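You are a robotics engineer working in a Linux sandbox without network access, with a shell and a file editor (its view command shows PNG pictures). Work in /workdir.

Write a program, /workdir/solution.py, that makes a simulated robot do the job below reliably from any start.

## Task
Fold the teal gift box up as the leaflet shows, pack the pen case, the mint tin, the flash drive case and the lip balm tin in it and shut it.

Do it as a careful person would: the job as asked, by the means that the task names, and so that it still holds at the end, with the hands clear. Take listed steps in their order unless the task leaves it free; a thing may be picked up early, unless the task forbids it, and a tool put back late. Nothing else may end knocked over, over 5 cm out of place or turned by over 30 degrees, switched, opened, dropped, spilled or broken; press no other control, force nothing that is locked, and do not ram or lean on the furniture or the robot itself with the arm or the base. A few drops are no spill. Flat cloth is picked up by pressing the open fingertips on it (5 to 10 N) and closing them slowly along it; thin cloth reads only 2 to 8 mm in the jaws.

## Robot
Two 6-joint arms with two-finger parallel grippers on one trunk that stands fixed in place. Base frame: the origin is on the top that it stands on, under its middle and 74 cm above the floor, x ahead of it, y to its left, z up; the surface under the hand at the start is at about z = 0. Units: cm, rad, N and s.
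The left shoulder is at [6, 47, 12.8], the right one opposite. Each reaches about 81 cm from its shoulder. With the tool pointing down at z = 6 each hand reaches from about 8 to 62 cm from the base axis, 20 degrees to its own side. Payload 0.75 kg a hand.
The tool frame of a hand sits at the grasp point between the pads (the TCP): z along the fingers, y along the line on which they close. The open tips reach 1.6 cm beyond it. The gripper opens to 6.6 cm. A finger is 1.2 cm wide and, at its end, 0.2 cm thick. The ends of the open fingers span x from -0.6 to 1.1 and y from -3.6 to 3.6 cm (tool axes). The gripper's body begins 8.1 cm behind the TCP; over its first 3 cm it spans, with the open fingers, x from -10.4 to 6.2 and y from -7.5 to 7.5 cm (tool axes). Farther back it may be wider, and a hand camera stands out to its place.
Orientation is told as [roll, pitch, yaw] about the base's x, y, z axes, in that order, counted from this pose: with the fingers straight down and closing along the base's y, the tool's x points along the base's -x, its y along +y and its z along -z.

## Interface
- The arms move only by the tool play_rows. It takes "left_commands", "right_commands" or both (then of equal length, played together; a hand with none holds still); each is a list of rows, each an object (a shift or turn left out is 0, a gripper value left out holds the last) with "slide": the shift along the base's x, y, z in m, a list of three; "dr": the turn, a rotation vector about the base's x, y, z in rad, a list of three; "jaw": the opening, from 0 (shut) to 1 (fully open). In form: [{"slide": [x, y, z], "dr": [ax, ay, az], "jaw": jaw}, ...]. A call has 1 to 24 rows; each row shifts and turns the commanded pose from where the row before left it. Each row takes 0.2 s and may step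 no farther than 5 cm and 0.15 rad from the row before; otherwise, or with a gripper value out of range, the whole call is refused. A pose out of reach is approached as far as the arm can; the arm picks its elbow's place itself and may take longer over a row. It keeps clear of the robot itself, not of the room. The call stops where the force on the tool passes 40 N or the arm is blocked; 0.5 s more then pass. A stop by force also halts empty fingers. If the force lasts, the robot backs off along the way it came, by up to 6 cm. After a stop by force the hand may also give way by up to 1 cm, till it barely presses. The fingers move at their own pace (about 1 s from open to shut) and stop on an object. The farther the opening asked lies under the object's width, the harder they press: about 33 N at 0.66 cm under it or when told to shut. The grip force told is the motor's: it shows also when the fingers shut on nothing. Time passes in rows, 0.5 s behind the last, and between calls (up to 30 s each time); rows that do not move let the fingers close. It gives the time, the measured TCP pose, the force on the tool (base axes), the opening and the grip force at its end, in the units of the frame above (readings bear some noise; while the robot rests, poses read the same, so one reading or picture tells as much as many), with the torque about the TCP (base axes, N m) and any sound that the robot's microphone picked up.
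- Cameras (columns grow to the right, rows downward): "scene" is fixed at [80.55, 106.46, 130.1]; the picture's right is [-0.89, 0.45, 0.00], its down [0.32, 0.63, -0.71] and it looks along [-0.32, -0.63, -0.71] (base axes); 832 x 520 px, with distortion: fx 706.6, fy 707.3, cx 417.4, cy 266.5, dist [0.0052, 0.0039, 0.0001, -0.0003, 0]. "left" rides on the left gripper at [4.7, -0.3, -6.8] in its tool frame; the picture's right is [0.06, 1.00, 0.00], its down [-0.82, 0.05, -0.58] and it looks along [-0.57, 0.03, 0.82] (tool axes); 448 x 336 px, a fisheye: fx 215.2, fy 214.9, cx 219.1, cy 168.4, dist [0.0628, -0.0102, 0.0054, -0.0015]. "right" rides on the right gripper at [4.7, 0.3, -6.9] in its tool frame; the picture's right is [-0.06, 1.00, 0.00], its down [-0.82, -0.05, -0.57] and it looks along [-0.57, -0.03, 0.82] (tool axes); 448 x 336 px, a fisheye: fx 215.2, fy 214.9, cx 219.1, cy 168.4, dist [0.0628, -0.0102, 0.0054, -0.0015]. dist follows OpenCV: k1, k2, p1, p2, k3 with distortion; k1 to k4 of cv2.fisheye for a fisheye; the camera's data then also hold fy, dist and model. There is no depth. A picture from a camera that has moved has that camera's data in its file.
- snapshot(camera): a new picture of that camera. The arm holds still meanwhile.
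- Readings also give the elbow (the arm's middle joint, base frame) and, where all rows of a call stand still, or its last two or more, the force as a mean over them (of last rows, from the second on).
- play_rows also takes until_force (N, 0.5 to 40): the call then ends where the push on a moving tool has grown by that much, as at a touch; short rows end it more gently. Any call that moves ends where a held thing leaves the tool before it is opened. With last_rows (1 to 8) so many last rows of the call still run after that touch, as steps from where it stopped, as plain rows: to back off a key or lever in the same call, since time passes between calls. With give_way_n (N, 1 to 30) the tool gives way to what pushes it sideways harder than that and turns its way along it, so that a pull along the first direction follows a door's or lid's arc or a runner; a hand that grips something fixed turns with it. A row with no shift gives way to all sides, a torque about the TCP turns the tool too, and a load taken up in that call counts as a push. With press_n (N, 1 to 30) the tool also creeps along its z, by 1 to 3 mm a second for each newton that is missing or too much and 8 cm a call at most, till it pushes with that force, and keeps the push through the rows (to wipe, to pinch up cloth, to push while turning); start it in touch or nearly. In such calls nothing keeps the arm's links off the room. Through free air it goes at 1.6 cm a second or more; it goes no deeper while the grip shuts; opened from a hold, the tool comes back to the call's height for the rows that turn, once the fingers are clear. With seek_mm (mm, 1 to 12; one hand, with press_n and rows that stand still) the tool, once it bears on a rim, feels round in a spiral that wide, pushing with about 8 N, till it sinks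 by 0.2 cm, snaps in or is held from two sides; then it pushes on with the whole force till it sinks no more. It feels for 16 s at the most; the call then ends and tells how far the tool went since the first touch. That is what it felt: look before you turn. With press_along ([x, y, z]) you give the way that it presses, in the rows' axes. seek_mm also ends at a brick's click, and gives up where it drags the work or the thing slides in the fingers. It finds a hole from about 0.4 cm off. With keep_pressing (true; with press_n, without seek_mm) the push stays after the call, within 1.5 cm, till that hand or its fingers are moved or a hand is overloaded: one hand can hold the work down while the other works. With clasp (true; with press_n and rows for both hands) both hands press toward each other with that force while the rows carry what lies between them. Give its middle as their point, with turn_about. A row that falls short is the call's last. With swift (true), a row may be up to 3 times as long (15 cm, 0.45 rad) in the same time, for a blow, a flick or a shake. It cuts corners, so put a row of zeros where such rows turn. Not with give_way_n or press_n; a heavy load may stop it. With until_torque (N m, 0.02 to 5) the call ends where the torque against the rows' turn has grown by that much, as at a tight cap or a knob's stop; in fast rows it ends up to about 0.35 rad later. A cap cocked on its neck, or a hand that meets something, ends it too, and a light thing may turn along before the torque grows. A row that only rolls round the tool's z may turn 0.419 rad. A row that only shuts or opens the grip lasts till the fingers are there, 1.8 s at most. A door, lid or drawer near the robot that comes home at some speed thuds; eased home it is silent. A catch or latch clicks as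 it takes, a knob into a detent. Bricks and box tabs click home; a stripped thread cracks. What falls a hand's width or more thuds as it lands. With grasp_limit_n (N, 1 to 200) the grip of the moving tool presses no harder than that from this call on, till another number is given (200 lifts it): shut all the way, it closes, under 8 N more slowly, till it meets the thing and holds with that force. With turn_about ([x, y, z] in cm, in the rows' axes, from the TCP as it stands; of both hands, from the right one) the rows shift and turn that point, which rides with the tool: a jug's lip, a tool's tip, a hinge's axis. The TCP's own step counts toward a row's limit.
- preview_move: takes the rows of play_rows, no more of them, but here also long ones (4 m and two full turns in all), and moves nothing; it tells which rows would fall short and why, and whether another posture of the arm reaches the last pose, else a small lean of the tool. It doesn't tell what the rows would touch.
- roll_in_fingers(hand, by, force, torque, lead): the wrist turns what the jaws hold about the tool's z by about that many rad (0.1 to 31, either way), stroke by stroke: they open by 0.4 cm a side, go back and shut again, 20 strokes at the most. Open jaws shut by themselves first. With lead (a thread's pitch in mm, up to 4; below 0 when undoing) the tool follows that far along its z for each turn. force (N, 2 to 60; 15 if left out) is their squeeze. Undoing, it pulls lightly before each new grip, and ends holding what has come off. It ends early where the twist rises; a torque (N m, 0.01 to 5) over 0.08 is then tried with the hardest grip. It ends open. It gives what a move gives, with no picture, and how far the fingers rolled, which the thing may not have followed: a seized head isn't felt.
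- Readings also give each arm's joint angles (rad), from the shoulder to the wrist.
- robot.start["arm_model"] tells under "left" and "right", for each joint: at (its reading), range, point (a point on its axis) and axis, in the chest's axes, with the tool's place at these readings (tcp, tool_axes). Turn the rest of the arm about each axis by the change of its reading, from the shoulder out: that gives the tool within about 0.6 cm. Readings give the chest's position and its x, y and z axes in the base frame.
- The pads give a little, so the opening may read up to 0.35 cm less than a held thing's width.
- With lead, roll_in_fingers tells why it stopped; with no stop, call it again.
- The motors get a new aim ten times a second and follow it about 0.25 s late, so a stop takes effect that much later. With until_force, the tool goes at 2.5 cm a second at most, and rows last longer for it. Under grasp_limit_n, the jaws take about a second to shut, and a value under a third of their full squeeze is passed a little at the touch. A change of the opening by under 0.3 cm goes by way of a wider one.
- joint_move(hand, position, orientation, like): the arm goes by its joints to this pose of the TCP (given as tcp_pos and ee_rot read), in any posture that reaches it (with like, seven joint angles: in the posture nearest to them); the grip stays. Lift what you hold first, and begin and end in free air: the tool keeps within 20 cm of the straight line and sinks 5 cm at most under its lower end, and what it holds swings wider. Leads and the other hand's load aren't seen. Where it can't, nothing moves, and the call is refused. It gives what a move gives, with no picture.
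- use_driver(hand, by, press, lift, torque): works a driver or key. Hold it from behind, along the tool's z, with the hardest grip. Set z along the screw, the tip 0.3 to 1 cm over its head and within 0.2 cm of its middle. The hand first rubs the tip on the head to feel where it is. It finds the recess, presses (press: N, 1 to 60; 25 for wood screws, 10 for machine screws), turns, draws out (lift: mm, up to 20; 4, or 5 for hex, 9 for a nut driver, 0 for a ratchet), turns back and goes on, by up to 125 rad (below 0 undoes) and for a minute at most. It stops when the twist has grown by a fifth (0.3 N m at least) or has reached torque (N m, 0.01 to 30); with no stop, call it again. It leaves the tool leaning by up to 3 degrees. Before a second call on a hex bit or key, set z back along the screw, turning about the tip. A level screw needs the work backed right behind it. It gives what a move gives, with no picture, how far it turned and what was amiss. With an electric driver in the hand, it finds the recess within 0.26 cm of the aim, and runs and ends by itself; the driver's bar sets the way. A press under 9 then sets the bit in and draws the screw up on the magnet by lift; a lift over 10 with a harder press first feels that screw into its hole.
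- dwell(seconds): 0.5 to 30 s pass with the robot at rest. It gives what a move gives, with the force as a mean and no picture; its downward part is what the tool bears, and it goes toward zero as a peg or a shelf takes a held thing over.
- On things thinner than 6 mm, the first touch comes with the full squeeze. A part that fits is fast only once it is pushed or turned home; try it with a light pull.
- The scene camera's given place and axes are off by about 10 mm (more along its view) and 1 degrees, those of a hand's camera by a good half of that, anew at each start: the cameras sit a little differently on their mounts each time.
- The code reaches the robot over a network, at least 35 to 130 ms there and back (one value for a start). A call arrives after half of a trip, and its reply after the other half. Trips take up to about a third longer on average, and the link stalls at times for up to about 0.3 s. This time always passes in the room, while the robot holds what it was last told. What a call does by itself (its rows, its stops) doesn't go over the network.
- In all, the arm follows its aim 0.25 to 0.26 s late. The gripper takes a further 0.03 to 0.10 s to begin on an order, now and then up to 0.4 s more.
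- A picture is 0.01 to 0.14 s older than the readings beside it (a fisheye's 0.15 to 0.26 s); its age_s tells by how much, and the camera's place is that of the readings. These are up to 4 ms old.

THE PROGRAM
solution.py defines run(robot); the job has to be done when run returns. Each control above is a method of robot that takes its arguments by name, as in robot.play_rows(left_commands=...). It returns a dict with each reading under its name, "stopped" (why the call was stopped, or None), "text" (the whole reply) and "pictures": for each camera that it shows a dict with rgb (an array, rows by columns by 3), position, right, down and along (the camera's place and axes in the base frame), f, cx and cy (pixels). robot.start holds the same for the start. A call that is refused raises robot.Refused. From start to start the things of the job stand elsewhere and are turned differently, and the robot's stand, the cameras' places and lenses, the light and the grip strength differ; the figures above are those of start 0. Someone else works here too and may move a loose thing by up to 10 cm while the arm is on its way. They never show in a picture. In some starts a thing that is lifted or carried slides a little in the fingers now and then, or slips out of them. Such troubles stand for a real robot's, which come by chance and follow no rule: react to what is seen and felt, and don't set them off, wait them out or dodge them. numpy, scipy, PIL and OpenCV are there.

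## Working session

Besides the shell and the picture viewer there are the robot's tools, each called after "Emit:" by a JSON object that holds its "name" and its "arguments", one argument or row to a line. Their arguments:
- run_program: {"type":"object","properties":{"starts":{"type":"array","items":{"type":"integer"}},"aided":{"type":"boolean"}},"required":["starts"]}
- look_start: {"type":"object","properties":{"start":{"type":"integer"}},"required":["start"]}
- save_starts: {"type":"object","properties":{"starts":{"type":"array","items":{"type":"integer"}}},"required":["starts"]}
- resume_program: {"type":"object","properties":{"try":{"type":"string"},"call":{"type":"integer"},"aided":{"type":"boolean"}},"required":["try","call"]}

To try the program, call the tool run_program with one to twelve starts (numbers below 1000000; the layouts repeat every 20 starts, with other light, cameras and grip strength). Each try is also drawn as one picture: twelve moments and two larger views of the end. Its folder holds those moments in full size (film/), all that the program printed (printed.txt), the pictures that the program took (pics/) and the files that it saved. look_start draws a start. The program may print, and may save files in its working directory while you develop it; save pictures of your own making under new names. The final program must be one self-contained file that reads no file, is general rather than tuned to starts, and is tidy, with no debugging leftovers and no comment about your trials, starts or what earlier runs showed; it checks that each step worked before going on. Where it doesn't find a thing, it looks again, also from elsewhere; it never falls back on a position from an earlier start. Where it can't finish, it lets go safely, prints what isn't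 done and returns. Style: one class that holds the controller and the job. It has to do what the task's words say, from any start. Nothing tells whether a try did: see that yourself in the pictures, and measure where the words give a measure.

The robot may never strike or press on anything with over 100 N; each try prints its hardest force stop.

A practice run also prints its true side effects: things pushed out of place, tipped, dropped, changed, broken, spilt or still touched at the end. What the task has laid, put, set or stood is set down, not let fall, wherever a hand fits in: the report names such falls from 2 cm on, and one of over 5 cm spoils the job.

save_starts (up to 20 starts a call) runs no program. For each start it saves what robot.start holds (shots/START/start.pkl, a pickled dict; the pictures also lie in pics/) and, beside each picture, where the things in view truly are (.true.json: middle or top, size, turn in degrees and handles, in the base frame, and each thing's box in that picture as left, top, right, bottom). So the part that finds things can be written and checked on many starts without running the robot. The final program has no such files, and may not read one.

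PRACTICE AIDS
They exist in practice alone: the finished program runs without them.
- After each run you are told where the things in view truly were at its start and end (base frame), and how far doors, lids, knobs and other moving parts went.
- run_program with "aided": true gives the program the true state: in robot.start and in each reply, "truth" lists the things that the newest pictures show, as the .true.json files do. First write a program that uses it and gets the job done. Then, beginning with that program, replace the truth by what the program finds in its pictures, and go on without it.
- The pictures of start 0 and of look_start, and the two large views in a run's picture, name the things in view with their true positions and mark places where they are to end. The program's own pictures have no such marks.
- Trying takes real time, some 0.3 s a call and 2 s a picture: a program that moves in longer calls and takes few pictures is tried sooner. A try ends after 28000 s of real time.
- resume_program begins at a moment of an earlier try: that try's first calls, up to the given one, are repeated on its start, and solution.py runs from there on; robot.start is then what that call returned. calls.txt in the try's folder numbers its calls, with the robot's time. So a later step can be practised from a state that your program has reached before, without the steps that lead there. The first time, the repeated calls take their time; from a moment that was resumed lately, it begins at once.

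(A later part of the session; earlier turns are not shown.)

```bash
cd /workdir; cat src/c_job.py
```

```text
    # ------------------------------------------------------------ card

    def spot(self, name, at, angles=None, behind=0.0):
        """Where a point of the flat blank is with some hinges at other angles, or so far off its outer face."""
        R, shift = panel_frames({**self.angles, **(angles or {})})[name]
        return R @ [*at, CARD / 2 - behind] + shift

    def slope(self, name):
        """How steeply a panel stands."""
        return sum(self.angles[n] for n in NAMES if carried_by(name, n))

    def pin(self, hand, at, R, force=20):
        """Hold the box down with the open fingertips."""
        self.fly(hand, (*at, 1.5), R, JAW)
        self.touch(hand, at, R, 0, CARD + 0.5 * abs(R[2, 0]))
        self.play({hand: [(self.arms[hand].goal, -k * force * Z, None) for k in (0.5, 1)]})

    def stance(self, hand, name, places):
        """The place on a flat panel's hinge, and the way to hold the hand there, for folding it up."""
        axis = PANELS[name][2]
        out = np.array([-axis[1], axis[0], 0.0])
        toward = np.degrees(np.arctan2(out[1], out[0]))

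        def poses(option):
            hinge = self.spot(PANELS[name][0], option[0])
            axes = [leaning(toward, tilt, *option[1:]) for tilt in (8, 8, -10, -30, -48)]
            tips = hinge + np.array([3 * out + 8 * Z] + 4 * [1.5 * Z])
            return [(tip - R @ TIP, R) for tip, R in zip(tips, axes)]

        place, spin, aside = self.choose(hand, [
            (abs(aside) / 30 + 0.1 * k, (place, spin, aside))
            for k, place in enumerate(places) for spin in (0, 180) for aside in (0, -12, 12, -24, 24)], poses)
        return SimpleNamespace(
            out=out, outer=1 if spin else -1, corner=abs(np.sin(np.radians(aside))) / 2,
            axes=lambda tilt: leaning(toward, tilt, spin, aside),
            hinge=lambda: self.spot(PANELS[name][0], place) * [1, 1, 0])

    def lever(self, hand, name, st, span, inset, rim, last=-44):
        """Lift a panel: one fingertip presses behind its hinge, the other's pad tilts its far end up.

        The pad bears at a span from the hinge; on its way down it passes a rim (out, up). The squeeze
        is light, so that the pressing finger does not slide.
        """
        arm, slope, gap = self.arms[hand], self.slope(name), min(JAW, span + inset + 0.7)
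        first, snug = np.degrees(CARD / gap) + 0.3, span + inset / 2
        at = st.hinge() + (CARD + st.corner) * Z - inset * st.out
        wide = max(0.0, rim[0] + 0.5 + inset - gap) * st.out

        def pose(tilt, opening, shift=0, push=None):
            return at + shift - st.axes(tilt) @ (TIP - st.outer * opening / 2 * Y), st.axes(tilt), push

        self.trace(hand, [at + wide + (rim[1] + k) * Z for k in (1.5, -1) if rim[1] + k > 1],
                   st.axes(first), -st.outer, jaw=gap)
        self.touch(hand, at[:2], st.axes(first), -st.outer, at[2])
        self.play({hand: self.line(hand, [pose(first + 0.4, snug, 0, -2 * Z)], 0.2, snug)}, grasp_limit_n=16)
        self.rec(hand, 'P')
        for force in (12, 20):
            if arm.force[2] < 18:
                self.play({hand: [(arm.goal, -force * Z, None)]})
        self.grip(hand, 0, 7.5)
        self.rec(hand, 'G')
        at[:2] = self.tip(hand, -st.outer)[:2]
        tilts = np.r_[first - 1, first - 2.5, np.linspace(first - 4.5, last, 14)]
        poses = [pose(tilt, arm.opening - 0.1, 0, -np.interp(tilt, (last, -20), (19, 23)) * Z) for tilt in tilts]
        self.play({hand: self.line(hand, poses, jaw=0)})
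        self.rec(hand, 'R')
        if arm.opening > span - 1.8:
            self.wait(8)
            self.expect(name, 0.55 * (slope - last), 8)
        tilt = -np.degrees(np.arcsin(st.outer * self.tool_pose(hand)[1][2, 1]))
        away = [pose(t, arm.opening, up * Z + out * st.out) for t, up, out in ((tilt, 0.5, 0.3), (tilt, 1.5, 0.5), (tilt / 2, 4, 0))]
        self.play({hand: self.line(hand, away, jaw=arm.opening + 1)}, grasp_limit_n=200)

    def crease(self, hand, name, st, width, last, hold, first=8):
        """Grip a raised panel and bend it well over, so that it springs back to about upright."""
        arm, R, slope = self.arms[hand], st.axes(first), self.slope(name)
        edge = width * np.cos(np.radians(slope)) + 0.5
        gap = edge + 0.3
        low = st.hinge() + (edge - gap / 2) * st.out + (0.2 + st.corner + gap / 2 * np.sin(np.radians(first))) * Z
        self.trace(hand, [low + k * Z for k in (width, 2, 0.8, 0)], R, jaw=gap, step=1, trim=False)
        axis = np.cross(Z, st.out)
        down = R[:, 2] - (R[:, 2] @ axis) * axis
        for k in range(6):
            # The panel lifts the hand as the jaws straighten it; the hand follows it over the hinge.
            height = self.tip(hand)[2] + (k == 0)
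            over = st.hinge() + (CARD / 2 + st.corner) * Z + down * (height - st.corner - CARD / 2) / down[2]
            self.hold_here(hand)
            self.play({hand: self.line(hand, [(over - R @ TIP, R, -6 * Z)], 0.6, 0)}, grasp_limit_n=200)
            if k and arm.force[2] < 13:
                break
        hinge, (p, axes, _) = self.tip(hand) - down * (self.tip(hand)[2] - CARD / 2) / down[2], self.tool_pose(hand)

        def pose(tilt, push=None):
            return hinge - st.axes(tilt) @ axes.T @ (hinge - p), st.axes(tilt), push

        self.play({hand: self.line(hand, [pose(t, -8 * Z) for t in np.linspace(first, last, 10)])})
        self.rec(hand, 'crease')
        held, rest = self.holds_card(hand), 0.57 * (90 - last)
        if held:
            self.wait(hold)
        self.play({hand: self.line(hand, [pose(t) for t in np.linspace(last, 90 - rest, 4)])}, False)
        self.let_go(hand)
        self.expect(name, rest if held else slope, 4 if held else 15)
        return held

    def holds_card(self, hand):
        return 0.1 < self.arms[hand].opening < 0.6

    def sweep(self, hand, poses, step=2.5):
        """Go through tool poses with card in or against the fingers."""
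        self.play({hand: self.line(hand, [(p, R, None) for p, R in poses], step)}, trim=False)

    def let_go(self, hand):
        """Open a little and draw the fingers out along the tool."""
        self.grip(hand, self.arms[hand].opening + 2)
        self.trace(hand, self.tip(hand) - 4.5 * self.tool_pose(hand)[1][:, 2])

    def fold_up(self, hand, name, places, width, inset=1.2, last=-41, hold=15):
        """Fold a flat panel up with one hand; gives the stance that it took."""
        st = self.stance(hand, name, places)
        for attempt in range(12):
            height = 2.5 + width * np.sin(np.radians(self.slope(name)))
            self.fly(hand, st.hinge() + width / 2 * st.out + height * Z, st.axes(4), 6, 5 if attempt else 9)
            self.look(hand, *[name] * (attempt > 0), slip=2)
            if self.slope(name) > 0.5 * (90 - last):
                return st
            if self.slope(name) < 18:
                rim = width * heading(self.slope(name))[:2]
                self.lever(hand, name, st, rim[0], inset, rim)
            elif self.crease(hand, name, st, width, last, hold):
                return st
        raise Trouble(f"the {name} does not come up")

    def spanning(self, hand, st, stages, push=None):
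        """Rows that put the two fingertips at (outer, inner) places, stage by stage."""
        arm, plan = self.arms[hand], []
        start = arm.goal, arm.push
        for outer, inner in stages:
            gap = outer - inner
            jaw, R = np.linalg.norm(gap), st.axes(-np.degrees(np.arctan2(gap[2], gap @ st.out)))
            plan += self.line(hand, [((outer + inner) / 2 - R @ TIP, R, push)], 0.6, jaw)
            arm.goal, arm.push = plan[-1][:2]
        arm.goal, arm.push = start
        return plan

    def flatten(self, hand, name, st, width, last=166):
        """Press a raised panel down onto its parent, so that it springs back to just past upright."""
        arm, radius = self.arms[hand], width - 0.9
        inner = st.hinge() - (width + 0.6) * st.out + (CARD + st.corner) * Z

        def outer(angle):
            c, s, _ = heading(angle)
            return st.hinge() + (radius * c + CARD / 2 * s) * st.out + (radius * s + CARD / 2 * (1 - c) + st.corner) * Z

        R = st.axes(-20)
        self.trace(hand, inner + 4.5 * Z, R, -st.outer, jaw=JAW)
        self.touch(hand, inner[:2], R, -st.outer, inner[2])
        inner[2] = self.tip(hand, -st.outer)[2]
        self.expect(name, 0.58 * last, 8)
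        self.play({hand: [(arm.goal, -14 * Z, None)]})
        for angle in (80, 102, 122, 138, 152, last):
            self.play({hand: self.spanning(hand, st, [(outer(angle), inner)], -16 * Z)})
        self.rec(hand, 'flat')
        self.wait(8)
        self.play({hand: self.spanning(hand, st, [(outer(a), inner) for a in (138, 102, 70)], -8 * Z)})
        self.trace(hand, self.tip(hand) + 5 * Z)

    def astride(self, name, at, way, angles=None, above=0.0):
        """The tool's pose with the fingers either side of a panel, or drawn back from it."""
        toward = 180 if name == "flap" else 90 * np.sign(at[1])
        R = panel_frames({**self.angles, **(angles or {})})[name][0] @ leaning(toward, 90, *way)
        return self.spot(name, at, angles) - R @ (TIP + above * Z), R

    def clasp(self, hand, name, at, way, slip):
        """Grip a standing panel from above."""
        p, R = self.astride(name, at, way, above=5.5)
        self.fly(hand, p + R @ TIP, R, 4.4, 9)
        self.look(hand, slip=slip)
        self.take_hold(hand, name, at, way)

    def take_hold(self, hand, name, at, way):
        self.play({hand: self.line(hand, [(*self.astride(name, at, way, above=a), None) for a in (3.5, 1, 0)], 1.2)})
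        self.grip(hand, 0)
        self.rec(hand, 'clasp', name)
        if not self.holds_card(hand):
            raise Trouble(f"the {hand} hand missed the {name}")

    def hold_side(self, hand, name, end):
        """Grip a side wall toward one end (-1 or 1), leaning on that way to leave room for the other hand."""
        at = (3 * end, 11.6 if "+" in name else -11.6)
        way = self.choose(hand, [(0.3 + end * self.astride(name, at, way)[1][0, 2], way) for _, way in ways(15)],
                          lambda way: [self.astride(name, at, way, above=a) for a in (7, 0)])
        self.clasp(hand, name, at, way, slip=1.5)

    def press_over(self, hand, name, last=160):
        """Push a raised side wall nearly flat, so that it springs back to upright."""
        sign = 1 if "+" in name else -1

        def poses(way, angles, behind=CARD / 2):
            R = leaning(90 * sign, *way)
            finger = TIP + (1 if way[1] else -1) * 2.5 * Y
            return [(self.spot(name, (0, 13.1 * sign), {name: a}, behind) - R @ finger, R) for a in angles]

        way = self.choose(
            hand, [(abs(aside) / 40 + abs(tilt - 30) / 40, (tilt, spin, aside))
                   for tilt in (20, 30) for spin in (0, 180) for aside in (0, -15, 15)],
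            lambda way: poses(way, (60, 110, last)))
        p, R = poses(way, [self.angles[name] - 8], 1.0)[0]
        self.fly(hand, p + R @ TIP + 3 * Z, R, 5, 9)
        self.look(hand)
        arc = poses(way, [self.angles[name] - 8], 1.0) + poses(way, np.linspace(self.angles[name], last - 24, 8))
        self.sweep(hand, arc, 1.0)
        for pose in poses(way, last - np.array([16, 10, 5, 0])):
            if np.linalg.norm(self.arms[hand].force) < 28:
                self.play({hand: self.line(hand, [(*pose, -5 * Z)])}, False)
            self.wait(2.5)
            self.rec(hand, 'over')
        self.sweep(hand, poses(way, np.linspace(last, 80, 7)), 1.0)
        self.trace(hand, self.tip(hand) + 4 * Z)
        self.rec(hand, 'rest')
        self.expect(name, 90, 2)
        for ear in ("front ear" + name[-1], "back ear" + name[-1]):
            self.expect(ear, self.angles[ear] - 18, 10)

    def fold_ear(self, hand, name, top=158):
        """Grip an ear and turn it well over about its hinge."""
        hinge = PANELS[name][1][0]
        at, rest = (hinge + 3.7 * np.sign(hinge), 12.6 if "+" in name else -12.6), 0.57 * top
        way = self.choose(
            hand, ways(24), lambda way: [self.astride(name, at, way, above=6)]
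            + [self.astride(name, at, way, {name: a}) for a in np.linspace(self.angles[name], top, 10)])
        self.clasp(hand, name, at, way, slip=0.5)
        self.sweep(hand, [self.astride(name, at, way, {name: a}) for a in np.linspace(self.angles[name], top, 14)])
        self.rec(hand, 'ear')
        held = self.holds_card(hand)
        self.wait(5)
        self.sweep(hand, [self.astride(name, at, way, {name: a}) for a in np.linspace(top, rest, 6)])
        self.let_go(hand)
        self.rec(hand, 'rest')
        self.expect(name, rest, 5)
        if not held:
            raise Trouble(f"the {name} slipped from the fingers")
```

```bash
cd /workdir; cat src/d_job.py
```

```text
    # ------------------------------------------------------------ folding

    def locate(self, *unsure):
        """Find the box in the scene's picture, then measure it and the arms with the hands' cameras."""
        for hand in self.arms:
            self.park(hand)
        camera = self.call("snapshot", camera="scene")["pictures"]["scene"]
        guess, spans = (np.array([22, 0, 0]), (30, 180)) if self.first_place is None else (self.state[:3], (14, 32))
        shapes = [{**self.angles, **dict(zip(("back", "lid", "flap"), rest))} for rest in LID_RESTS if "lid" in unsure]
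        (_, place), self.angles = max(((search_box(camera, angles, guess, spans), angles)
                                       for angles in shapes or [self.angles]), key=lambda found: found[0][0])
        self.state[:3] = place
        self.loosen(2, 3)
        self.near, self.far = ("right", "left") if self.box_frame()[0][1, 1] > 0 else ("left", "right")
        near, far = self.near, self.far
        self.doubt.update(dict.fromkeys(unsure, 10))
        views = [((0, -15, 14), leaning(-90, 15), (0, 15, 14), leaning(90, 25, 180), 14)]
        if self.first_place is None:
            views.append(((3, -11, 7), leaning(-90, 15, 70), (2, 14, 7), leaning(90, 25, 240), 8))
        for near_tip, near_axes, far_tip, far_axes, height in views:
            self.play({near: self.flight(near, near_tip, near_axes, JAW, height),
                       far: self.flight(far, far_tip, far_axes, JAW, height)})
            self.look(near, *unsure)
            self.look(far, *unsure)
        if self.first_place is None:
            self.first_place = self.state[:2].copy()

    def sides(self):
        self.park(self.far)
        for name, v in (("side-", -9.65), ("side+", 9.65)):
            if self.angles[name] < 65:
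                self.fold_up(self.near, name, [(u, v) for u in (0, 3, -3)], 4.7)

    def ears(self, sign):
        """Set one side wall upright and turn its ears in, while the other hand holds the other wall."""
        hand, holder, other = (self.far, self.near, "-") if sign == "+" else (self.near, self.far, "+")
        ears = ["back ear" + sign, "front ear" + sign]
        if sign == "+":
            ahead = max(24.5, self.first_place[0] + 1.5)
            self.slide(ahead, 20.3 - 0.36 * ahead)
        view = ((0, 11, 11), leaning(90, 25, -90)) if sign == "+" else ((0, -11, 11), leaning(-90, 15, -90))
        for top in (158, 162, 166):
            for ear, end in zip(ears, (1, -1)):
                if self.angles[ear] < 86:
                    self.hold_side(holder, "side" + other, end)
                    if self.angles["side" + sign] < 84:
                        self.press_over(hand, "side" + sign)
                    self.fold_ear(hand, ear, top)
                    self.let_go(holder)
                    self.fly(hand, *view, JAW)
                    self.look(hand, ear, slip=1)
            if min(self.angles[ear] for ear in ears) >= 86:
                return
        raise Trouble("the ears do not stay turned in")

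    def front(self):
        """Crease the inner wall, then lift the front wall off the table."""
        near = self.near
        self.slide(self.first_place[0] + 4.5, 16)
        if self.angles["inner"] < 65:
            self.fold_up(near, "inner", [(12.5, 0), (12.5, -1.5)], 4.45, 0.4)
        st = self.stance(near, "front", [(7.15, 0)])

        def rim():
            return self.spot("inner", (16.95, 0))[[0, 2]] - [7.15, 0]

        for attempt in range(8):
            self.fly(near, st.hinge() + 3.3 * X + (rim()[1] + 2) * Z, st.axes(4), JAW, 9)
            self.look(near, *["front"] * (attempt > 0), slip=2)
            if self.angles["front"] > 20:
                return
            self.lever(near, "front", st, self.spot("top", (12.5, 0))[0] - 7, 0.3, rim())
        raise Trouble("the front wall does not come up")

    def slide(self, ahead, aside):
        """Draw the empty box square to the robot, so far ahead of it and so far toward the near hand."""
        near, R = self.near, leaning(-90, 8, -90)
        place = np.array([ahead, aside * np.sign(self.arms[near].points[1, 1]), 0])
        self.park(self.far)
        self.fly(near, (0, 0, 9), R, JAW)
        for count in range(5):
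            self.look(near, slip=2)
            (B, origin), askew = self.box_frame(), (self.state[2] + 90) % 180 - 90
            if np.linalg.norm(place - origin) < 1.5 + 0.2 * count and abs(askew) < 4 + 2 * count:
                return
            self.pin(near, (0, 0), R, force=10)
            self.trace(near, self.tip(near) + (place - origin) @ B, about(Z, -askew) @ R, push=-10 * Z, step=1.0)
            self.state[:3] = *place[:2], self.state[2] - askew
            self.trace(near, self.tip(near) + 8 * Z, R)
        raise Trouble("the box does not follow the hand")

    def roll(self):
        """Stand the front wall up, roll the inner wall over the ears and press its tabs into their slots."""
        near, far, clicks = self.near, self.far, self.clicks
        self.slide(max(30, self.first_place[0] + 4.5), 16)
        if self.angles["top"] < 70 or self.angles["front"] < 80:
            self.fly(near, (15, -10, 11), leaning(0, 15))
            self.fly(far, (-3, 3, 10), leaning(125, 31, -90), JAW)
            self.look(far)
            self.pin(far, (-3, 0.5), leaning(125, 31, -90))
            self.tuck_inner()
            self.trace(far, self.tip(far) + 8 * Z)
            self.press_tabs()
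            self.hold_here(near)
            self.grip(near, JAW)
            self.trace(near, self.tip(near) + 7 * Z)
            if self.clicks == clicks:
                for name, angle in (("front", 55), ("top", 40), ("inner", 80)):
                    self.expect(name, angle, 15)
                raise Trouble("the tabs did not click home")
        for name, angle in (("front", 89.5), ("top", 79), ("inner", 100), ("front ear+", 90), ("front ear-", 90)):
            self.expect(name, angle, 0.3)
        for name in ("side+", "side-"):
            self.expect(name, 90, 1)

    def tuck_inner(self):
        """One finger lifts the front wall; the other then folds the inner wall down behind it."""
        near, v = self.near, -2.0

        def pose(tip, tilt, way):
            R = leaning(0, tilt, *way)
            return tip - R @ (TIP + JAW / 2 * Y), R

        def front(angle):
            return self.spot("front", (10.9, v), {"front": angle}, 0.2)

        way = self.choose(near, ways(30, [180]), lambda way: [pose(np.array([13, v, z]), 42, way) for z in (8, 1.4)]
                          + [pose(front(90) - z * Z, tilt, way) for tilt, z in ((42, 0), (20, 0), (0, 2))])
        st = SimpleNamespace(out=X, axes=lambda tilt: leaning(0, tilt, *way))
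        p, R = pose(np.array([14, v, 7]), 42, way)
        self.fly(near, p + R @ TIP, R, JAW)
        self.look(near)
        knee = self.spot("top", (12.5, v))
        tips = [knee + (1.2, 0, 1), knee + (1.0, 0, -1), *map(front, np.linspace(self.angles["front"] + 5, 92, 7))]
        self.sweep(near, [pose(tip, 42, way) for tip in tips], 0.8)
        self.rec(near, 'up')
        for top, inner, tilt in ((0, 62, 42), (3, 85, 30), (6, 105, 16), (9, 122, 6), (14, 136, 0), (40, 126, 0), (75, 102, 0)):
            tip = self.spot("inner", (16.1, v), {"front": 90, "top": top, "inner": inner}, CARD / 2)
            outer = np.array([7.25, v, tip[2] - (7.25 - tip[0]) * np.tan(np.radians(tilt))])
            self.play({near: self.spanning(near, st, [(outer, tip)], (-3, 0, -8 * (inner > 70)))}, trim=False)
        self.grip(near, 0)
        self.hold_here(near)
        self.play({near: [(self.arms[near].goal, -6 * Z, None)]})
        self.rec(near, 'pinched')
        if not 0.5 < self.arms[near].opening < 1.6:
            raise Trouble("the inner wall did not fold down behind the front wall")
        for name, angle in (("front", 90), ("top", 58), ("inner", 122)):
            self.expect(name, angle, 6)

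    def press_tabs(self):
        """Press on the rolled wall's top while the near hand guides it loosely, until the tabs click."""
        far, at, clicks = self.far, np.array([6.6, 6.0, 0]), self.clicks
        lean = self.choose(far, [(tilt / 100 + cost, (90, tilt, *way)) for tilt in (20, 30, 40) for cost, way in ways(12)],
                           lambda lean: [tip_at(at + z * Z, leaning(*lean)) for z in (9, 5)])
        R = leaning(*lean)
        self.fly(far, at + 7.5 * Z, R, 5, 8)
        self.look(far, slip=1)
        self.grip(self.near, 0.9, 8)
        self.trace(far, [at + z * Z for z in (6.2, 5.8, 5.5)], R, trim=False, step=0.5, jaw=0)
        for force in (10, 20, 28, 33, 38, 42):
            if self.clicks == clicks and np.linalg.norm(self.arms[far].force) < 32:
                self.trace(far, at + 5.3 * Z, R, push=-force * Z, trim=False)
                self.wait(3)
                self.rec(far, 'press', force)
        self.trace(far, at + (0, 2, 9), R)

    def wing(self, sign):
        name, v = "wing" + sign, 9.25 if sign == "+" else -9.25
        self.park(self.far)
        st = self.fold_up(self.near, name, [(u, v) for u in (-19.7, -18)], 3.65, hold=0.5)
        self.look(self.near, slip=2)
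        for last in (166, 170, 174):
            if self.angles[name] < 90:
                self.flatten(self.near, name, st, 3.65, last)
                self.fly(self.near, st.hinge() - 4 * st.out + 9 * Z, st.axes(0), JAW, 8)
                self.look(self.near, name, slip=1)
        if self.angles[name] < 88:
            raise Trouble("a wing of the lid does not stay up")

    def flap(self):
        """The flap is bent only half over: its spring is what holds the lid shut."""
        self.park(self.far)
        self.fold_up(self.near, "flap", [(-25.2, v) for v in (0, -2)], 3.8, last=-20, hold=6)

    def hold_rim(self):
        """Hold the box down by the top of its far side wall, out of the lid's way."""
        far, at = self.far, np.array([3.9, 8.7, 4.4])
        R = leaning(*self.choose(far, [(abs(tilt - 48) / 15, (90, tilt, -90)) for tilt in (36, 42, 48)],
                                 lambda lean: [tip_at(at + z * Z, leaning(*lean)) for z in (5, 0)]))
        self.fly(far, at + (0, -3, 6), R, JAW)
        self.look(far, slip=2)
        self.trace(far, [at + z * Z for z in (2, 1.2, 0.7, 0.2)], R, step=0.8, trim=False, jaw=4)
        self.hold_here(far)
        self.play({far: [(self.arms[far].goal, force * np.array([0, -0.2, -1]), None) for force in (8, 16)]})
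        self.rec(far, 'rim', self.tip(far))
        if self.tip(far)[2] < 4:
            raise Trouble("the hand missed the box's rim")

    def raise_back(self):
        """Lift the lid by its flap until the back wall stands; it then rests half open."""
        near, far, at = self.near, self.far, (-26.6, 3)
        if self.angles["back"] > 30:
            return

        def arc(way, first, last, count):
            return [self.astride("flap", at, way, {"back": a, "lid": min(8, a / 3)}) for a in np.linspace(first, last, count)]

        self.fly(near, (-22, -6, 12), leaning(-90, 10))
        self.hold_rim()
        way = self.choose(near, ways(30), lambda way: [self.astride("flap", at, way, above=6)] + arc(way, 0, 86, 5))
        R = self.astride("flap", at, way)[1]
        self.fly(near, (-19, 0, 10), R, JAW)
        self.look(near, slip=0.5)
        self.trace(near, self.spot("flap", at) + 5 * Z, R, jaw=3.5)
        self.take_hold(near, "flap", at, way)
        self.sweep(near, arc(way, self.angles["back"], 86, 16))
        self.rec(near, 'up')
        self.wait(5)
        self.sweep(near, arc(way, 86, 42, 7))
        self.let_go(near)
        self.expect("back", 42, 6)
        self.expect("lid", 0, 2)
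        self.trace(far, self.tip(far) + (0, -3, 6))
        self.look(far, "back")
        if self.angles["back"] < 30:
            raise Trouble("the back wall did not come up")
        self.trace(near, self.tip(near) + (0, -14, 0))

    def stop_behind(self):
        """Set the far hand's shut fingers behind the back wall, to keep the box from sliding back."""
        far, at = self.far, np.array([-7.85, 2.5, 3.0])
        R = leaning(*self.choose(
            far, [((150 - toward) / 100 + (38 - tilt) / 40, (toward, tilt, -90)) for toward in (120, 135, 150) for tilt in (30, 38)],
            lambda lean: [tip_at(at + shift, leaning(*lean)) for shift in (np.array([-3, 0, 4]), 0)]))
        self.trace(far, [self.tip(far) + (0, 0.3, 1.5), self.tip(far) + (0, 5, 5)], step=1)
        self.fly(far, (-11, 15, 10), R, JAW, 10)
        self.trace(far, at + (-4, 2, 6), R)
        self.look(far, slip=1)
        self.trace(far, [at + (-3, 0, 3), at - X], R, jaw=0, step=1)
        self.trace(far, at, R, step=0.4)

    def nudge(self, aside):
        """Push the packed box by its far wall until it stands so far toward the near hand."""
        far, R = self.far, leaning(90, 24, -90)
        way = aside - abs(self.state[1])
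        if way > 2:
            self.park(self.near)
            self.fly(far, (0, 11.5, 9), R, JAW)
            self.look(far, slip=1.5)
            self.trace(far, [(0, 11.5, 3), (0, 10.3 - way, 3)], R, step=1)
            self.state[:2] -= way * self.box_frame()[0][:2, 1]
            self.trace(far, [(0, 11.5, 4), (0, 11.5, 9)], R)

    def shut(self):
        """One finger pushes the lid over from behind; the other tucks the flap in behind the front wall."""
        near, far, v = self.near, self.far, 1.5
        if self.is_shut():
            return
        self.nudge(14.5)
        self.hold_rim()

        def behind(back, lid):
            if back + lid < 90:
                return self.spot("lid", (-25.2, v), {"back": back, "lid": lid}) - (0.2, 0, 2.8)
            return self.spot("lid", (-22.4, v), {"back": back, "lid": lid}, 0.2)

        def pose(tip, tilt, way):
            R = leaning(0, tilt, *way)
            return tip - R @ (TIP + JAW / 2 * Y), R

        def pinch(lid, outer, push):
            self.play({near: self.spanning(near, st, [(outer, behind(90, lid))], push)}, trim=False)
            self.rec(near, lid)

        bent = min(self.angles["lid"], 52)
        tips = [behind(back, self.angles["lid"]) for back in np.linspace(self.angles["back"], 90, 7)]
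        tips = [tips[0] - 1.5 * X, *tips, *(behind(90, lid) for lid in np.linspace(bent, 52, 6))]
        way = self.choose(near, ways(12, [0]), lambda way: [pose(tip, 0, way) for tip in tips[::3]])
        st = SimpleNamespace(out=X, axes=lambda tilt: leaning(0, tilt, *way))
        p, R = pose(tips[0], 0, way)
        self.fly(near, p + R @ TIP, R, JAW, 21)
        self.expect("back", 90, 0.5)
        self.expect("lid", 50, 6)
        self.sweep(near, [pose(tip, 0, way) for tip in tips], 1.2)
        self.rec(near, 'half')
        self.stop_behind()
        for lid, flap in ((58, 55), (60, 75), (62, 92), (65, 104)):
            pinch(lid, self.spot("flap", (-28.3, v), {"lid": lid, "flap": flap}, CARD / 2), ((55 - flap) / 12, 0, -3))
        for lid, u, z in ((69, 5.6, 6.5), (73, 5.5, 5.9), (76, 5.6, 5.9)):
            pinch(lid, np.array([u, v, z]), (-4, 0, -4))
        for lid, u in ((79, 6.2), (83, 6.6), (87, 7.0), (90, 7.0)):
            if self.arms[near].force[2] < 20:
                pinch(lid, np.array([u, v, 5.8]), -5 * Z)
        self.play({near: [(self.arms[near].goal, -8 * Z, None)]})
        self.trace(far, [self.tip(far) + (-2, 0, 2), self.tip(far) + (-3, 6, 7)])
        self.wait(5)
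        self.trace(near, self.tip(near) + 8 * Z, step=0.6)
        self.wait(10)
        self.locate("back", "lid")
        if not self.is_shut():
            raise Trouble("the lid did not stay shut")

    def is_shut(self):
        return self.angles["back"] > 85 and self.angles["lid"] > 86
```

```bash
cd /workdir; cat src/e_pack.py src/f_steps.py; cat harness.py; cat Q; cat LV; cat L; cat ed.py; nproc
```

```text
    # ------------------------------------------------------------ packing

    def see(self, name, around, span, camera=None, floor=0.4, sides=4):
        """A gift's place and the heading of its grip line in the far hand's picture; None if it isn't seen."""
        camera = camera or self.picture(self.far)
        pose, score = find_gift(camera, GIFTS[name], around, span, floor, sides)
        self.seen(name, camera, around, span, floor, sides, pose, score)
        return pose if score > (0.22 if GIFTS[name].round else 0.33) else None

    def survey(self, name, first):
        """Look for a gift from one place after another."""
        far, (B, origin), R = self.far, self.box_frame(), leaning(90, 30, -90)
        side = np.sign(self.arms[far].points[1, 1])
        for x, y in np.roll([(24, 29), (26, 36), (32, 22), (18, 22), (30, 2), (38, 12), (36, 34)], -first, 0):
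            tip = (np.array([x, side * y, 22]) - origin) @ B
            if self.posture(far, *tip_at(tip, R)) is not None:
                self.fly(far, tip, R, JAW)
                pose = self.see(name, tip[:2] - (0, 8), 26)
                if pose is not None:
                    return pose
        raise Trouble(f"the {name} is nowhere to be seen")

    def hover(self, name):
        """Bring the open hand over a gift, until the picture shows it right underneath; gives pose and lean."""
        far, gift, pose = self.far, GIFTS[name], None
        for count in range(6):
            pose = self.survey(name, count) if pose is None else pose
            lean = self.choose(
                far, [(abs(tilt - 24) / 10, (pose[2] + turned, tilt, -90)) for tilt in (24, 14)
                      for turned in (range(0, 360, 30) if gift.round else (90, 270))],
                lambda lean: [tip_at((*pose[:2], z), leaning(*lean)) for z in (8.5, 0.6)])
            self.fly(far, (*pose[:2], 8), leaning(*lean), JAW)
            before, pose = pose, self.see(name, pose[:2], 12)
            if pose is not None:
                turned = 0 if gift.round else (pose[2] - before[2] + 90) % 180 - 90
                if np.linalg.norm((pose - before)[:2]) < 1.5 and abs(turned) < 12:
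                    return pose, (lean[0] + turned, *lean[1:])
        raise Trouble(f"the {name} is not to be made out from close by")

    def holds_gift(self):
        return self.held is not None and abs(self.arms[self.far].opening - GIFTS[self.held.name].size[0] + 0.1) < 0.5

    def pick(self, name):
        """Grip a gift just above what it lies on, and lift it."""
        far, (pose, lean) = self.far, self.hover(name)
        at, R = pose[:2] - 0.2 * heading(lean[0])[:2], leaning(*lean)
        self.trace(far, (*at, 3.6), R, jaw=min(JAW, GIFTS[name].size[0] + 1.8))
        self.trace(far, [(*at, z) for z in (3.0, 1.3)], R, step=0.7, trim=False)
        floor = self.feel(far, at, R, 0, np.arange(1.0, -1, -0.16))
        if floor > 1.6:
            raise Trouble(f"a finger came down on the {name}")
        self.trace(far, (*at, floor + 0.45), R)
        self.grip(far, 0)
        B, origin = self.box_frame()
        self.held = SimpleNamespace(name=name, tilt=lean[1], hang=self.tip(far)[2] - floor + 0.2,
                                    taken=(B @ self.tip(far) + origin, B @ R))
        self.rec(far, 'grip', round(floor, 2), round(self.held.hang, 2))
        if not self.holds_gift():
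            raise Trouble(f"the fingers missed the {name}")
        self.trace(far, [(*at, z) for z in (2.5, 8.5)], R, step=1.5)

    def set_down(self, at, R):
        """Lower the held gift till it rests, with the fingertips near a place, and let go."""
        far = self.far
        floor = self.feel(far, at[:2], R, 0, at[2] + np.arange(0.9, -1.5, -0.18))
        self.rec(far, 'put', round(floor - at[2], 2))
        if floor > at[2] + 1.1:
            raise Trouble(f"the {self.held.name} came down on something")
        self.hold_here(far)
        self.grip(far, self.arms[far].opening + 0.7)
        self.held = None
        self.trace(far, (*at[:2], 3), R, step=1.5)
        self.play({far: self.rise(far, 7)})

    def put(self, name):
        """Lay the held gift in its place, allowing for how it sits in the fingers."""
        far, R, hang = self.far, leaning(90, self.held.tilt, -90), self.held.hang
        at = np.array([*GIFTS[name].place, CARD + hang]) - 0.2 * Y
        u = max(at[0], -3.4)
        self.fly(far, (u, 18, 8.5), R, None, 8.5)
        self.trace(far, (u, max(at[1], 0), 8.5), R)
        camera, tip = self.look(far, slip=2), self.tip(far)
        if not self.holds_gift():
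            raise Trouble(f"the {name} slipped from the fingers")
        pose = self.see(name, tip[:2], 3, camera, tip[2] - hang, sides=3)
        if pose is not None:
            at[1] = GIFTS[name].place[1] - (pose[1] - tip[1])
        self.trace(far, [(u, max(at[1], -2.5), 7.5), (u, at[1], 4.5), (u, at[1], at[2] + 1.6), at + 1.2 * Z], R,
                   step=1, trim=False)
        self.set_down(at, R)

    def in_place(self, name):
        """Whether the far hand's camera shows a gift lying where it belongs in the box."""
        far, gift = self.far, GIFTS[name]
        for shift in (0, 4):
            self.fly(far, (max(gift.place[0], -3.4), max(gift.place[1], 0) + shift, 10), leaning(90, 24, -90), JAW, 10)
            pose = self.see(name, gift.place, 4, self.look(far, slip=1), CARD, sides=3)
            if pose is not None:
                turned = 0 if gift.round else (pose[2] + 90) % 180 - 90
                return (abs(pose[:2] - gift.place) + abs(np.radians(turned)) * np.array(gift.size[1::-1]) / 2).max() < 1.4
        return False

    def pack(self, name):
        if self.held is None:
            self.park(self.near)
            self.pick(name)
        self.put(name)
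        if not self.in_place(name):
            raise Trouble(f"the {name} does not lie in its place")

    # ------------------------------------------------------------ the job

    def steps(self):
        """What is to be done, how, and which hinges are left in doubt if it fails."""
        return [("find the blank", self.locate, []),
                ("fold up the sides", self.sides, ["side-", "side+"]),
                ("turn in the far ears", lambda: self.ears("+"), ["side+", "back ear+", "front ear+"]),
                ("turn in the near ears", lambda: self.ears("-"), ["side-", "back ear-", "front ear-"]),
                ("raise the front wall", self.front, ["front", "inner"]),
                ("roll the front wall in", self.roll, ["front", "top", "inner"]),
                ("fold the lid's near wing", lambda: self.wing("-"), ["wing-"]),
                ("fold the lid's far wing", lambda: self.wing("+"), ["wing+"]),
                ("fold the lid's flap", self.flap, ["flap"]),
                ("raise the back wall", self.raise_back, ["back", "lid"]),
                ("bring the box near the gifts", lambda: self.slide(29.5, 7.5), []),
                *((f"pack the {name}", lambda name=name: self.pack(name), []) for name in GIFTS),
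                ("shut the box", self.shut, ["back", "lid"])]

    def withdraw(self):
        """Take both hands off the box and out to their sides; a held gift stays in the hand."""
        if not self.holds_gift():
            self.held = None
        for hand, arm in self.arms.items():
            self.hold_here(hand)
            if hand != self.far or self.held is None:
                with suppress(Trouble):
                    self.grip(hand, arm.opening + 1.2 if self.angles["back"] > 30 and hand == self.far else JAW)
        for back, apart in ((5, 0), (3, 8)):
            with suppress(Trouble):
                poses = {hand: self.tool_pose(hand, arm.goal) for hand, arm in self.arms.items()}
                self.play({hand: self.line(hand, [(p - back * R[:, 2] + apart * self.homeward(hand), R, None)], 1.5)
                           for hand, (p, R, _) in poses.items()})
        for hand in self.arms:
            with suppress(Trouble):
                self.park(hand)

    def put_back(self):
        """Return a held gift to where it was taken from."""
        (B, origin), (tip, R) = self.box_frame(), self.held.taken
        at = (tip - origin) @ B
        self.fly(self.far, at + 1.5 * Z, B.T @ R)
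        self.set_down(at, B.T @ R)

    def attempt(self, what, step, hinges):
        """Do a step; after trouble, draw back, look at the box afresh and try again."""
        for count in range(4):
            try:
                if count and step != self.locate:
                    self.locate(*hinges)
                step()
                return True
            except Trouble as trouble:
                print(f"Trying to {what}: {trouble}.")
                self.note('TROUBLE', trouble)
                self.withdraw()
        return False

    def work(self):
        left = self.steps()
        while left and self.attempt(*left[0]):
            left.pop(0)
        if self.holds_gift():
            with suppress(Trouble):
                self.put_back()
        self.withdraw()
        print("Not done: " + "; ".join(step[0] for step in left) + "." if left else "The box is folded, packed and shut.")


def run(robot):
    BoxPacker(robot).work()
import sys,pickle,copy,glob,numpy as np,cv2
np.set_printoptions(precision=2,suppress=True,linewidth=200)
def load():
    import types; m=types.ModuleType('core'); sys.modules['core']=m
    exec(compile(''.join(open(f).read() for f in sorted(glob.glob('/workdir/src/*.py'))),'core','exec'),m.__dict__); return m
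core=load()
TN={'front wall':'front','wall top':'top','inner wall':'inner','back wall':'back','lid':'lid','lid flap':'flap'}
for w,g in(('left','-'),('right','+')): TN.update({w+' side':'side'+g,w+' front ear':'front ear'+g,w+' back ear':'back ear'+g,w+' lid wing':'wing'+g})
sh=lambda n:n.replace('front ear','fe').replace('back ear','be').replace('side','s').replace('wing','w')
class H(core.BoxPacker):
    def __init__(s,robot,frm=None):
        s.f=open('log.txt','w'); s.n=0; s.tang={}; s.tbox=None; s.pics=[]; s.states={}; s.last={}; s.titems={}
        if frm:
            st=pickle.load(open(glob.glob(f'/workdir/runs/{frm[0]}*/states.pkl')[0],'rb'))[frm[1]]
            s.__dict__.update(st); s.robot=robot
        else: super().__init__(robot); s.truth(robot.start)
    def note(s,*a): print(s.n,*a,file=s.f,flush=True)
    def truth(s,r):
        for t in r.get('truth') or []:
            if t['name']=='teal gift box': s.tbox=(*t['centre'],t['yaw'],t['tilt'])
            elif 'now' in t: s.tang[TN[t['name'][14:]]]=t['now']
            else: s.titems[t['name']]=t
    def changes(s):
        o=[f'{sh(k)}={v:.0f}' for k,v in s.tang.items() if abs(v-s.last.get(k,0))>.9]
        s.last.update({k:v for k,v in s.tang.items() if abs(v-s.last.get(k,0))>.9})
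        if s.tbox and np.abs(np.array(s.tbox)-s.last.get('box',0)).max()>.15: o.append('box%s'%list(s.tbox)); s.last['box']=np.array(s.tbox)
        return ' '.join(o)
    def call(s,control,**k):
        s.n+=1; r=super().call(control,**k); s.truth(r)
        ex=[l[:170] for l in r['text'].split('\n') if l and not l.startswith(('left_','right_','clock','chest','left joints','right joints','stops so far'))] if control!='snapshot' else []
        if ex: s.note('  TXT',ex)
        if control=='dwell' and k['seconds']>.6: s.note('wait',s.changes())
        if control=='snapshot':
            for c,p in r['pictures'].items(): cv2.imwrite(f'p{s.n:03d}{c[0]}.png',p['rgb'][:,:,::-1])
        return r
    def passes(s,*a):
        s.n+=1; return super().passes(*a)
    def play(s,plans,*a,**k):
        super().play(plans,*a,**k); o=[]
        for h in plans:
            A=s.arms[h]; e=s.tip(h)-s.tip(h,q=A.goal)
            o.append(f"{h[0]} e{e.round(1)} F{A.force.round().astype(int)}" if abs(e).max()>.35 or abs(A.force).max()>12 else '')
        c=s.changes()
        if c or any(o): s.note(sys._getframe(2).f_code.co_name,*o,c)
    def best_match(s,h,cam,check):
        s.pics.append((s.n,h,cam,s.snapshot(),)); t0=s.tip(h); f=super().best_match(h,cam,check); old=s.state; s.state=f.state; d=s.tip(h)-t0; s.state=old
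        s.note('look',h[0],'' if f.good else 'BAD','%d/%d'%f.tally,'d',d,' '.join(f'{sh(n)}={f.angles[n]:.0f}~{f.doubt[n]:.0f}({s.tang.get(n,np.nan):.0f})' for n in f.angles if s.doubt[n]>2 and (f.doubt[n]<s.doubt[n] or abs(f.angles[n]-s.tang.get(n,0))>9)),[sh(n) for n in f.astray] or '')
        return f
    def snapshot(s):
        d={k:v for k,v in s.__dict__.items() if k not in('f','robot','pics','states')}
        d['reading']={k:v for k,v in s.reading.items() if k not in('pictures','truth')}
        return copy.deepcopy(d)
    def shot(s,c): s.call('snapshot',camera=c)
    def rec(s,hand,*t):
        arm=s.arms[hand]; s.note(*t,(s.tip(hand)-s.tip(hand,q=arm.goal)).round(1),(arm.force@s.box_frame()[0]).round(),arm.opening,s.changes())
    def seen(s,name,cam,around,span,floor,sides,pose,score):
        B,o=s.box_frame(); t=s.titems.get(name); T=None
        if t: T=np.array([*((np.array(t['centre'])-o)@B)[:2],t['yaw']-s.state[2]+90*(name=='pen case')])
        s.pics.append((s.n,name,cam,T,around,span,floor,sides)); e=pose-T if t else np.zeros(3); e[2]=(e[2]+90)%180-90
        s.note('see',name[:4],round(float(score),2),pose.round(1),'err',e.round(1),'off',(pose[:2]-around).round(1) if span<5 else '')
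    def attempt(s,what,step,hinges):
        k=KEYS[[w[0] for w in s.steps()].index(what)]
        if k==s.upto: raise StopIteration
        if s.frm and k!=s.frm: return True
        s.frm=None; s.states[k]=s.snapshot(); s.note('=====',k,s.reading['clock']); return super().attempt(what,step,hinges)
KEYS='find_blank sides ears_far ears_near front roll wing_near wing_far flap raise_lid bring pen mint flash lip shut'.split()
def go(robot,frm=None,upto=None,prep=None):
    d=H(robot,frm); d.frm=frm and frm[1]; d.upto=upto
    for k,v in dict(clicks=0,held=None,first_place=d.state[:2].copy() if frm else None).items(): d.__dict__.setdefault(k,v)
    if prep: prep(d)
    try: d.work(); d.note('===== end',d.reading['clock'])
    except StopIteration: d.states[upto]=d.snapshot(); d.note('=====',upto,d.reading['clock'])
    finally:
        pickle.dump(d.states,open('states.pkl','wb')); pickle.dump(d.pics,open('pics.pkl','wb'))
    d.shot('scene'); d.note('final',{sh(k):round(v) for k,v in d.tang.items()})
#!/bin/bash
# brief view of the n newest runs
cd /workdir; for d in $(ls -d runs/* | tail -${1:-1}); do echo "## $d: $(grep ===== $d/log.txt | awk '{printf "%s@%s/%d ", $3,$1,$4}')"; grep -E "TROUBLE|BAD|TXT|^[0-9]+ final" $d/log.txt | grep -v "left the tool" | cut -c1-${W:-190} | head -${N:-14}; grep -A30 Traceback $d/printed.txt | tail -6; done; date
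#!/usr/bin/env python3
import re,glob,sys
for d in sorted(glob.glob('/workdir/runs/*'))[-int(sys.argv[1]):]:
    L=open(d+'/log.txt').read().split('\n'); print('##',d[14:])
    for i,l in enumerate(L):
        if 'TROUBLE' in l: print('  ',l[:150])
        if re.match(r'\d+ P ',l):
            t=[x for x in L[max(0,i-6):i] if re.match(r'\d+ touch (right|left)',x)]
            blk=[]
            for x in L[i-1:i+14]:
                if ' look ' in x and blk[1:]: break
                blk.append(x)
            rows=[x for x in blk if re.match(r'\d+ [PGR] ',x)]
            op=[re.search(r'\] ([\d.]+)( |$)',x)[1] for x in rows]
            fz=[re.findall(r'\[([^\]]*)\]',x)[1].split()[-1] for x in rows]
            ang=re.findall(r'((?:s[+-]|w[+-]|inner|front|flap)=\d+)',' '.join(blk))
            box=re.findall(r'box\[([^\]]*)\]',' '.join(blk))
            print('  ',l.split()[0],t[-1].split()[3] if t else '','|',' '.join(op),'| Fz',''.join(fz),'|',' '.join(ang),'|',box[-1].replace(' 0.2,','')[:-3] if box else '')
#!/bin/bash
# show the log of the n newest runs, from step S on; V=1 also shows the per-move lines
cd /workdir; for d in $(ls -d runs/* | tail -${1:-1}); do echo "## $d"; awk -v s="===== $S" 'index($0,s){p=1} p||/TROUBLE|TXT|BAD/' $d/log.txt | grep -v " touch . e" | grep -v "wait $" | { if [ -z "$V" ]; then grep -v "^[0-9]* [a-z_]* [lr] e\["; else cat; fi; } | cut -c1-${W:-150}; grep -A30 Traceback $d/printed.txt | tail -8; done; date
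def sub(f,*pairs):
    p=f'/workdir/src/{f}.py' if '/' not in f else f
    s=open(p).read()
    for a,b in zip(pairs[::2],pairs[1::2]):
        assert s.count(a)==1,(f,a,s.count(a)); s=s.replace(a,b)
    open(p,'w').write(s)
2
```

```bash
cd /workdir; cat bench2.py; ./H ""; cp -r src old/src_075; ls runs | tail -20
```

```text
import harness
from harness import core
from core import *
def trial(d,name,st,span,inset,tag,bias=.3,rows=((1,2.5,4.5,7.5,10.5,13),),S=7.5,P=23,lat=0,keep=.1):
    hand=d.near; arm=d.arms[hand]
    d.fly(hand,st.hinge()+span/2*st.out+2.5*Z,st.axes(4),6,4); d.expect(name,d.tang.get(name,0),2); d.look(hand,slip=2)
    gap=min(JAW,span+inset+.7); first,snug=np.degrees(CARD/gap)+bias,span+inset/2; at=st.hinge()+(CARD+st.corner)*Z-inset*st.out; o=[]
    def log(t): o.append('%s %.2f/%.0f/%.0f,%.0f z%.2f,%.2f'%(t,arm.opening,d.reading[hand+'_finger_force'],arm.force@d.box_frame()[0]@st.out,arm.force[2],d.tip(hand,-st.outer)[2]-st.corner,d.tip(hand,st.outer)[2]-st.corner))
    def pose(tilt,opening,shift=0,push=None): return at+shift-st.axes(tilt)@(TIP-st.outer*opening/2*Y),st.axes(tilt),push
    d.trace(hand,at+1.5*Z,st.axes(first),-st.outer,jaw=gap); d.touch(hand,at[:2],st.axes(first),-st.outer,at[2]+max(0,bias-.3)*.1)
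    d.play({hand:d.line(hand,[pose(first+.4,snug,0,-2*Z)],.2,snug)},grasp_limit_n=16)
    for f in(12,20):
        if arm.force[2]<18: d.play({hand:[(arm.goal,-f*Z,None)]})
    d.grip(hand,0,S); log('G')
    at[:2]=d.tip(hand,-st.outer)[:2]
    for r in rows: d.play({hand:d.line(hand,[pose(first-t,arm.opening-keep,0,-P*Z-lat*st.out) for t in r],jaw=0)})
    log('R'); d.note('X',name,tag,*o,'OK' if d.tang[name]>8 else 'fail',round(d.tang[name]))
    d.play({hand:d.line(hand,[(d.tool_pose(hand)[0]+3*Z,d.tool_pose(hand)[1],None)],jaw=6)},grasp_limit_n=200)
def exp(d):
    d.locate(); d.park(d.far)
    for k in range(2):
      for name,place,span in(('wing-',(-19.7,-9.25),3.65),('flap',(-25.2,-2),3.8)):
        d.slide(30.5,15.5); st=d.stance(d.near,name,[place])
        for tag,kw in(('base',{}),('bias',dict(bias=1.4)),('slow',dict(rows=((.3,.6,1,1.5,2,2.5,3,4,5,7,10,13),))),('calls',dict(rows=((1.5,),(3,),(5,8,11,13)))),('S10',dict(S=10)),('lat',dict(lat=5)),('P15',dict(P=15))):
            try: trial(d,name,st,span,1.2,tag,**kw)
            except Trouble as t: d.note('X TROUBLE',t); d.withdraw()
    raise SystemExit
def run(robot):
    try: harness.go(robot,prep=exp)
    except SystemExit: pass
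def run(robot): harness.go(robot)
069_start11
069_start14
069_start16
069_start20
069_start4
069_start8
070_start11
070_start16
070_start4
070_start8
071_start4
072_start16
072_start4
072_start8
073_start4
074_start16
074_start4
074_start8
075_start4
075_start8
```

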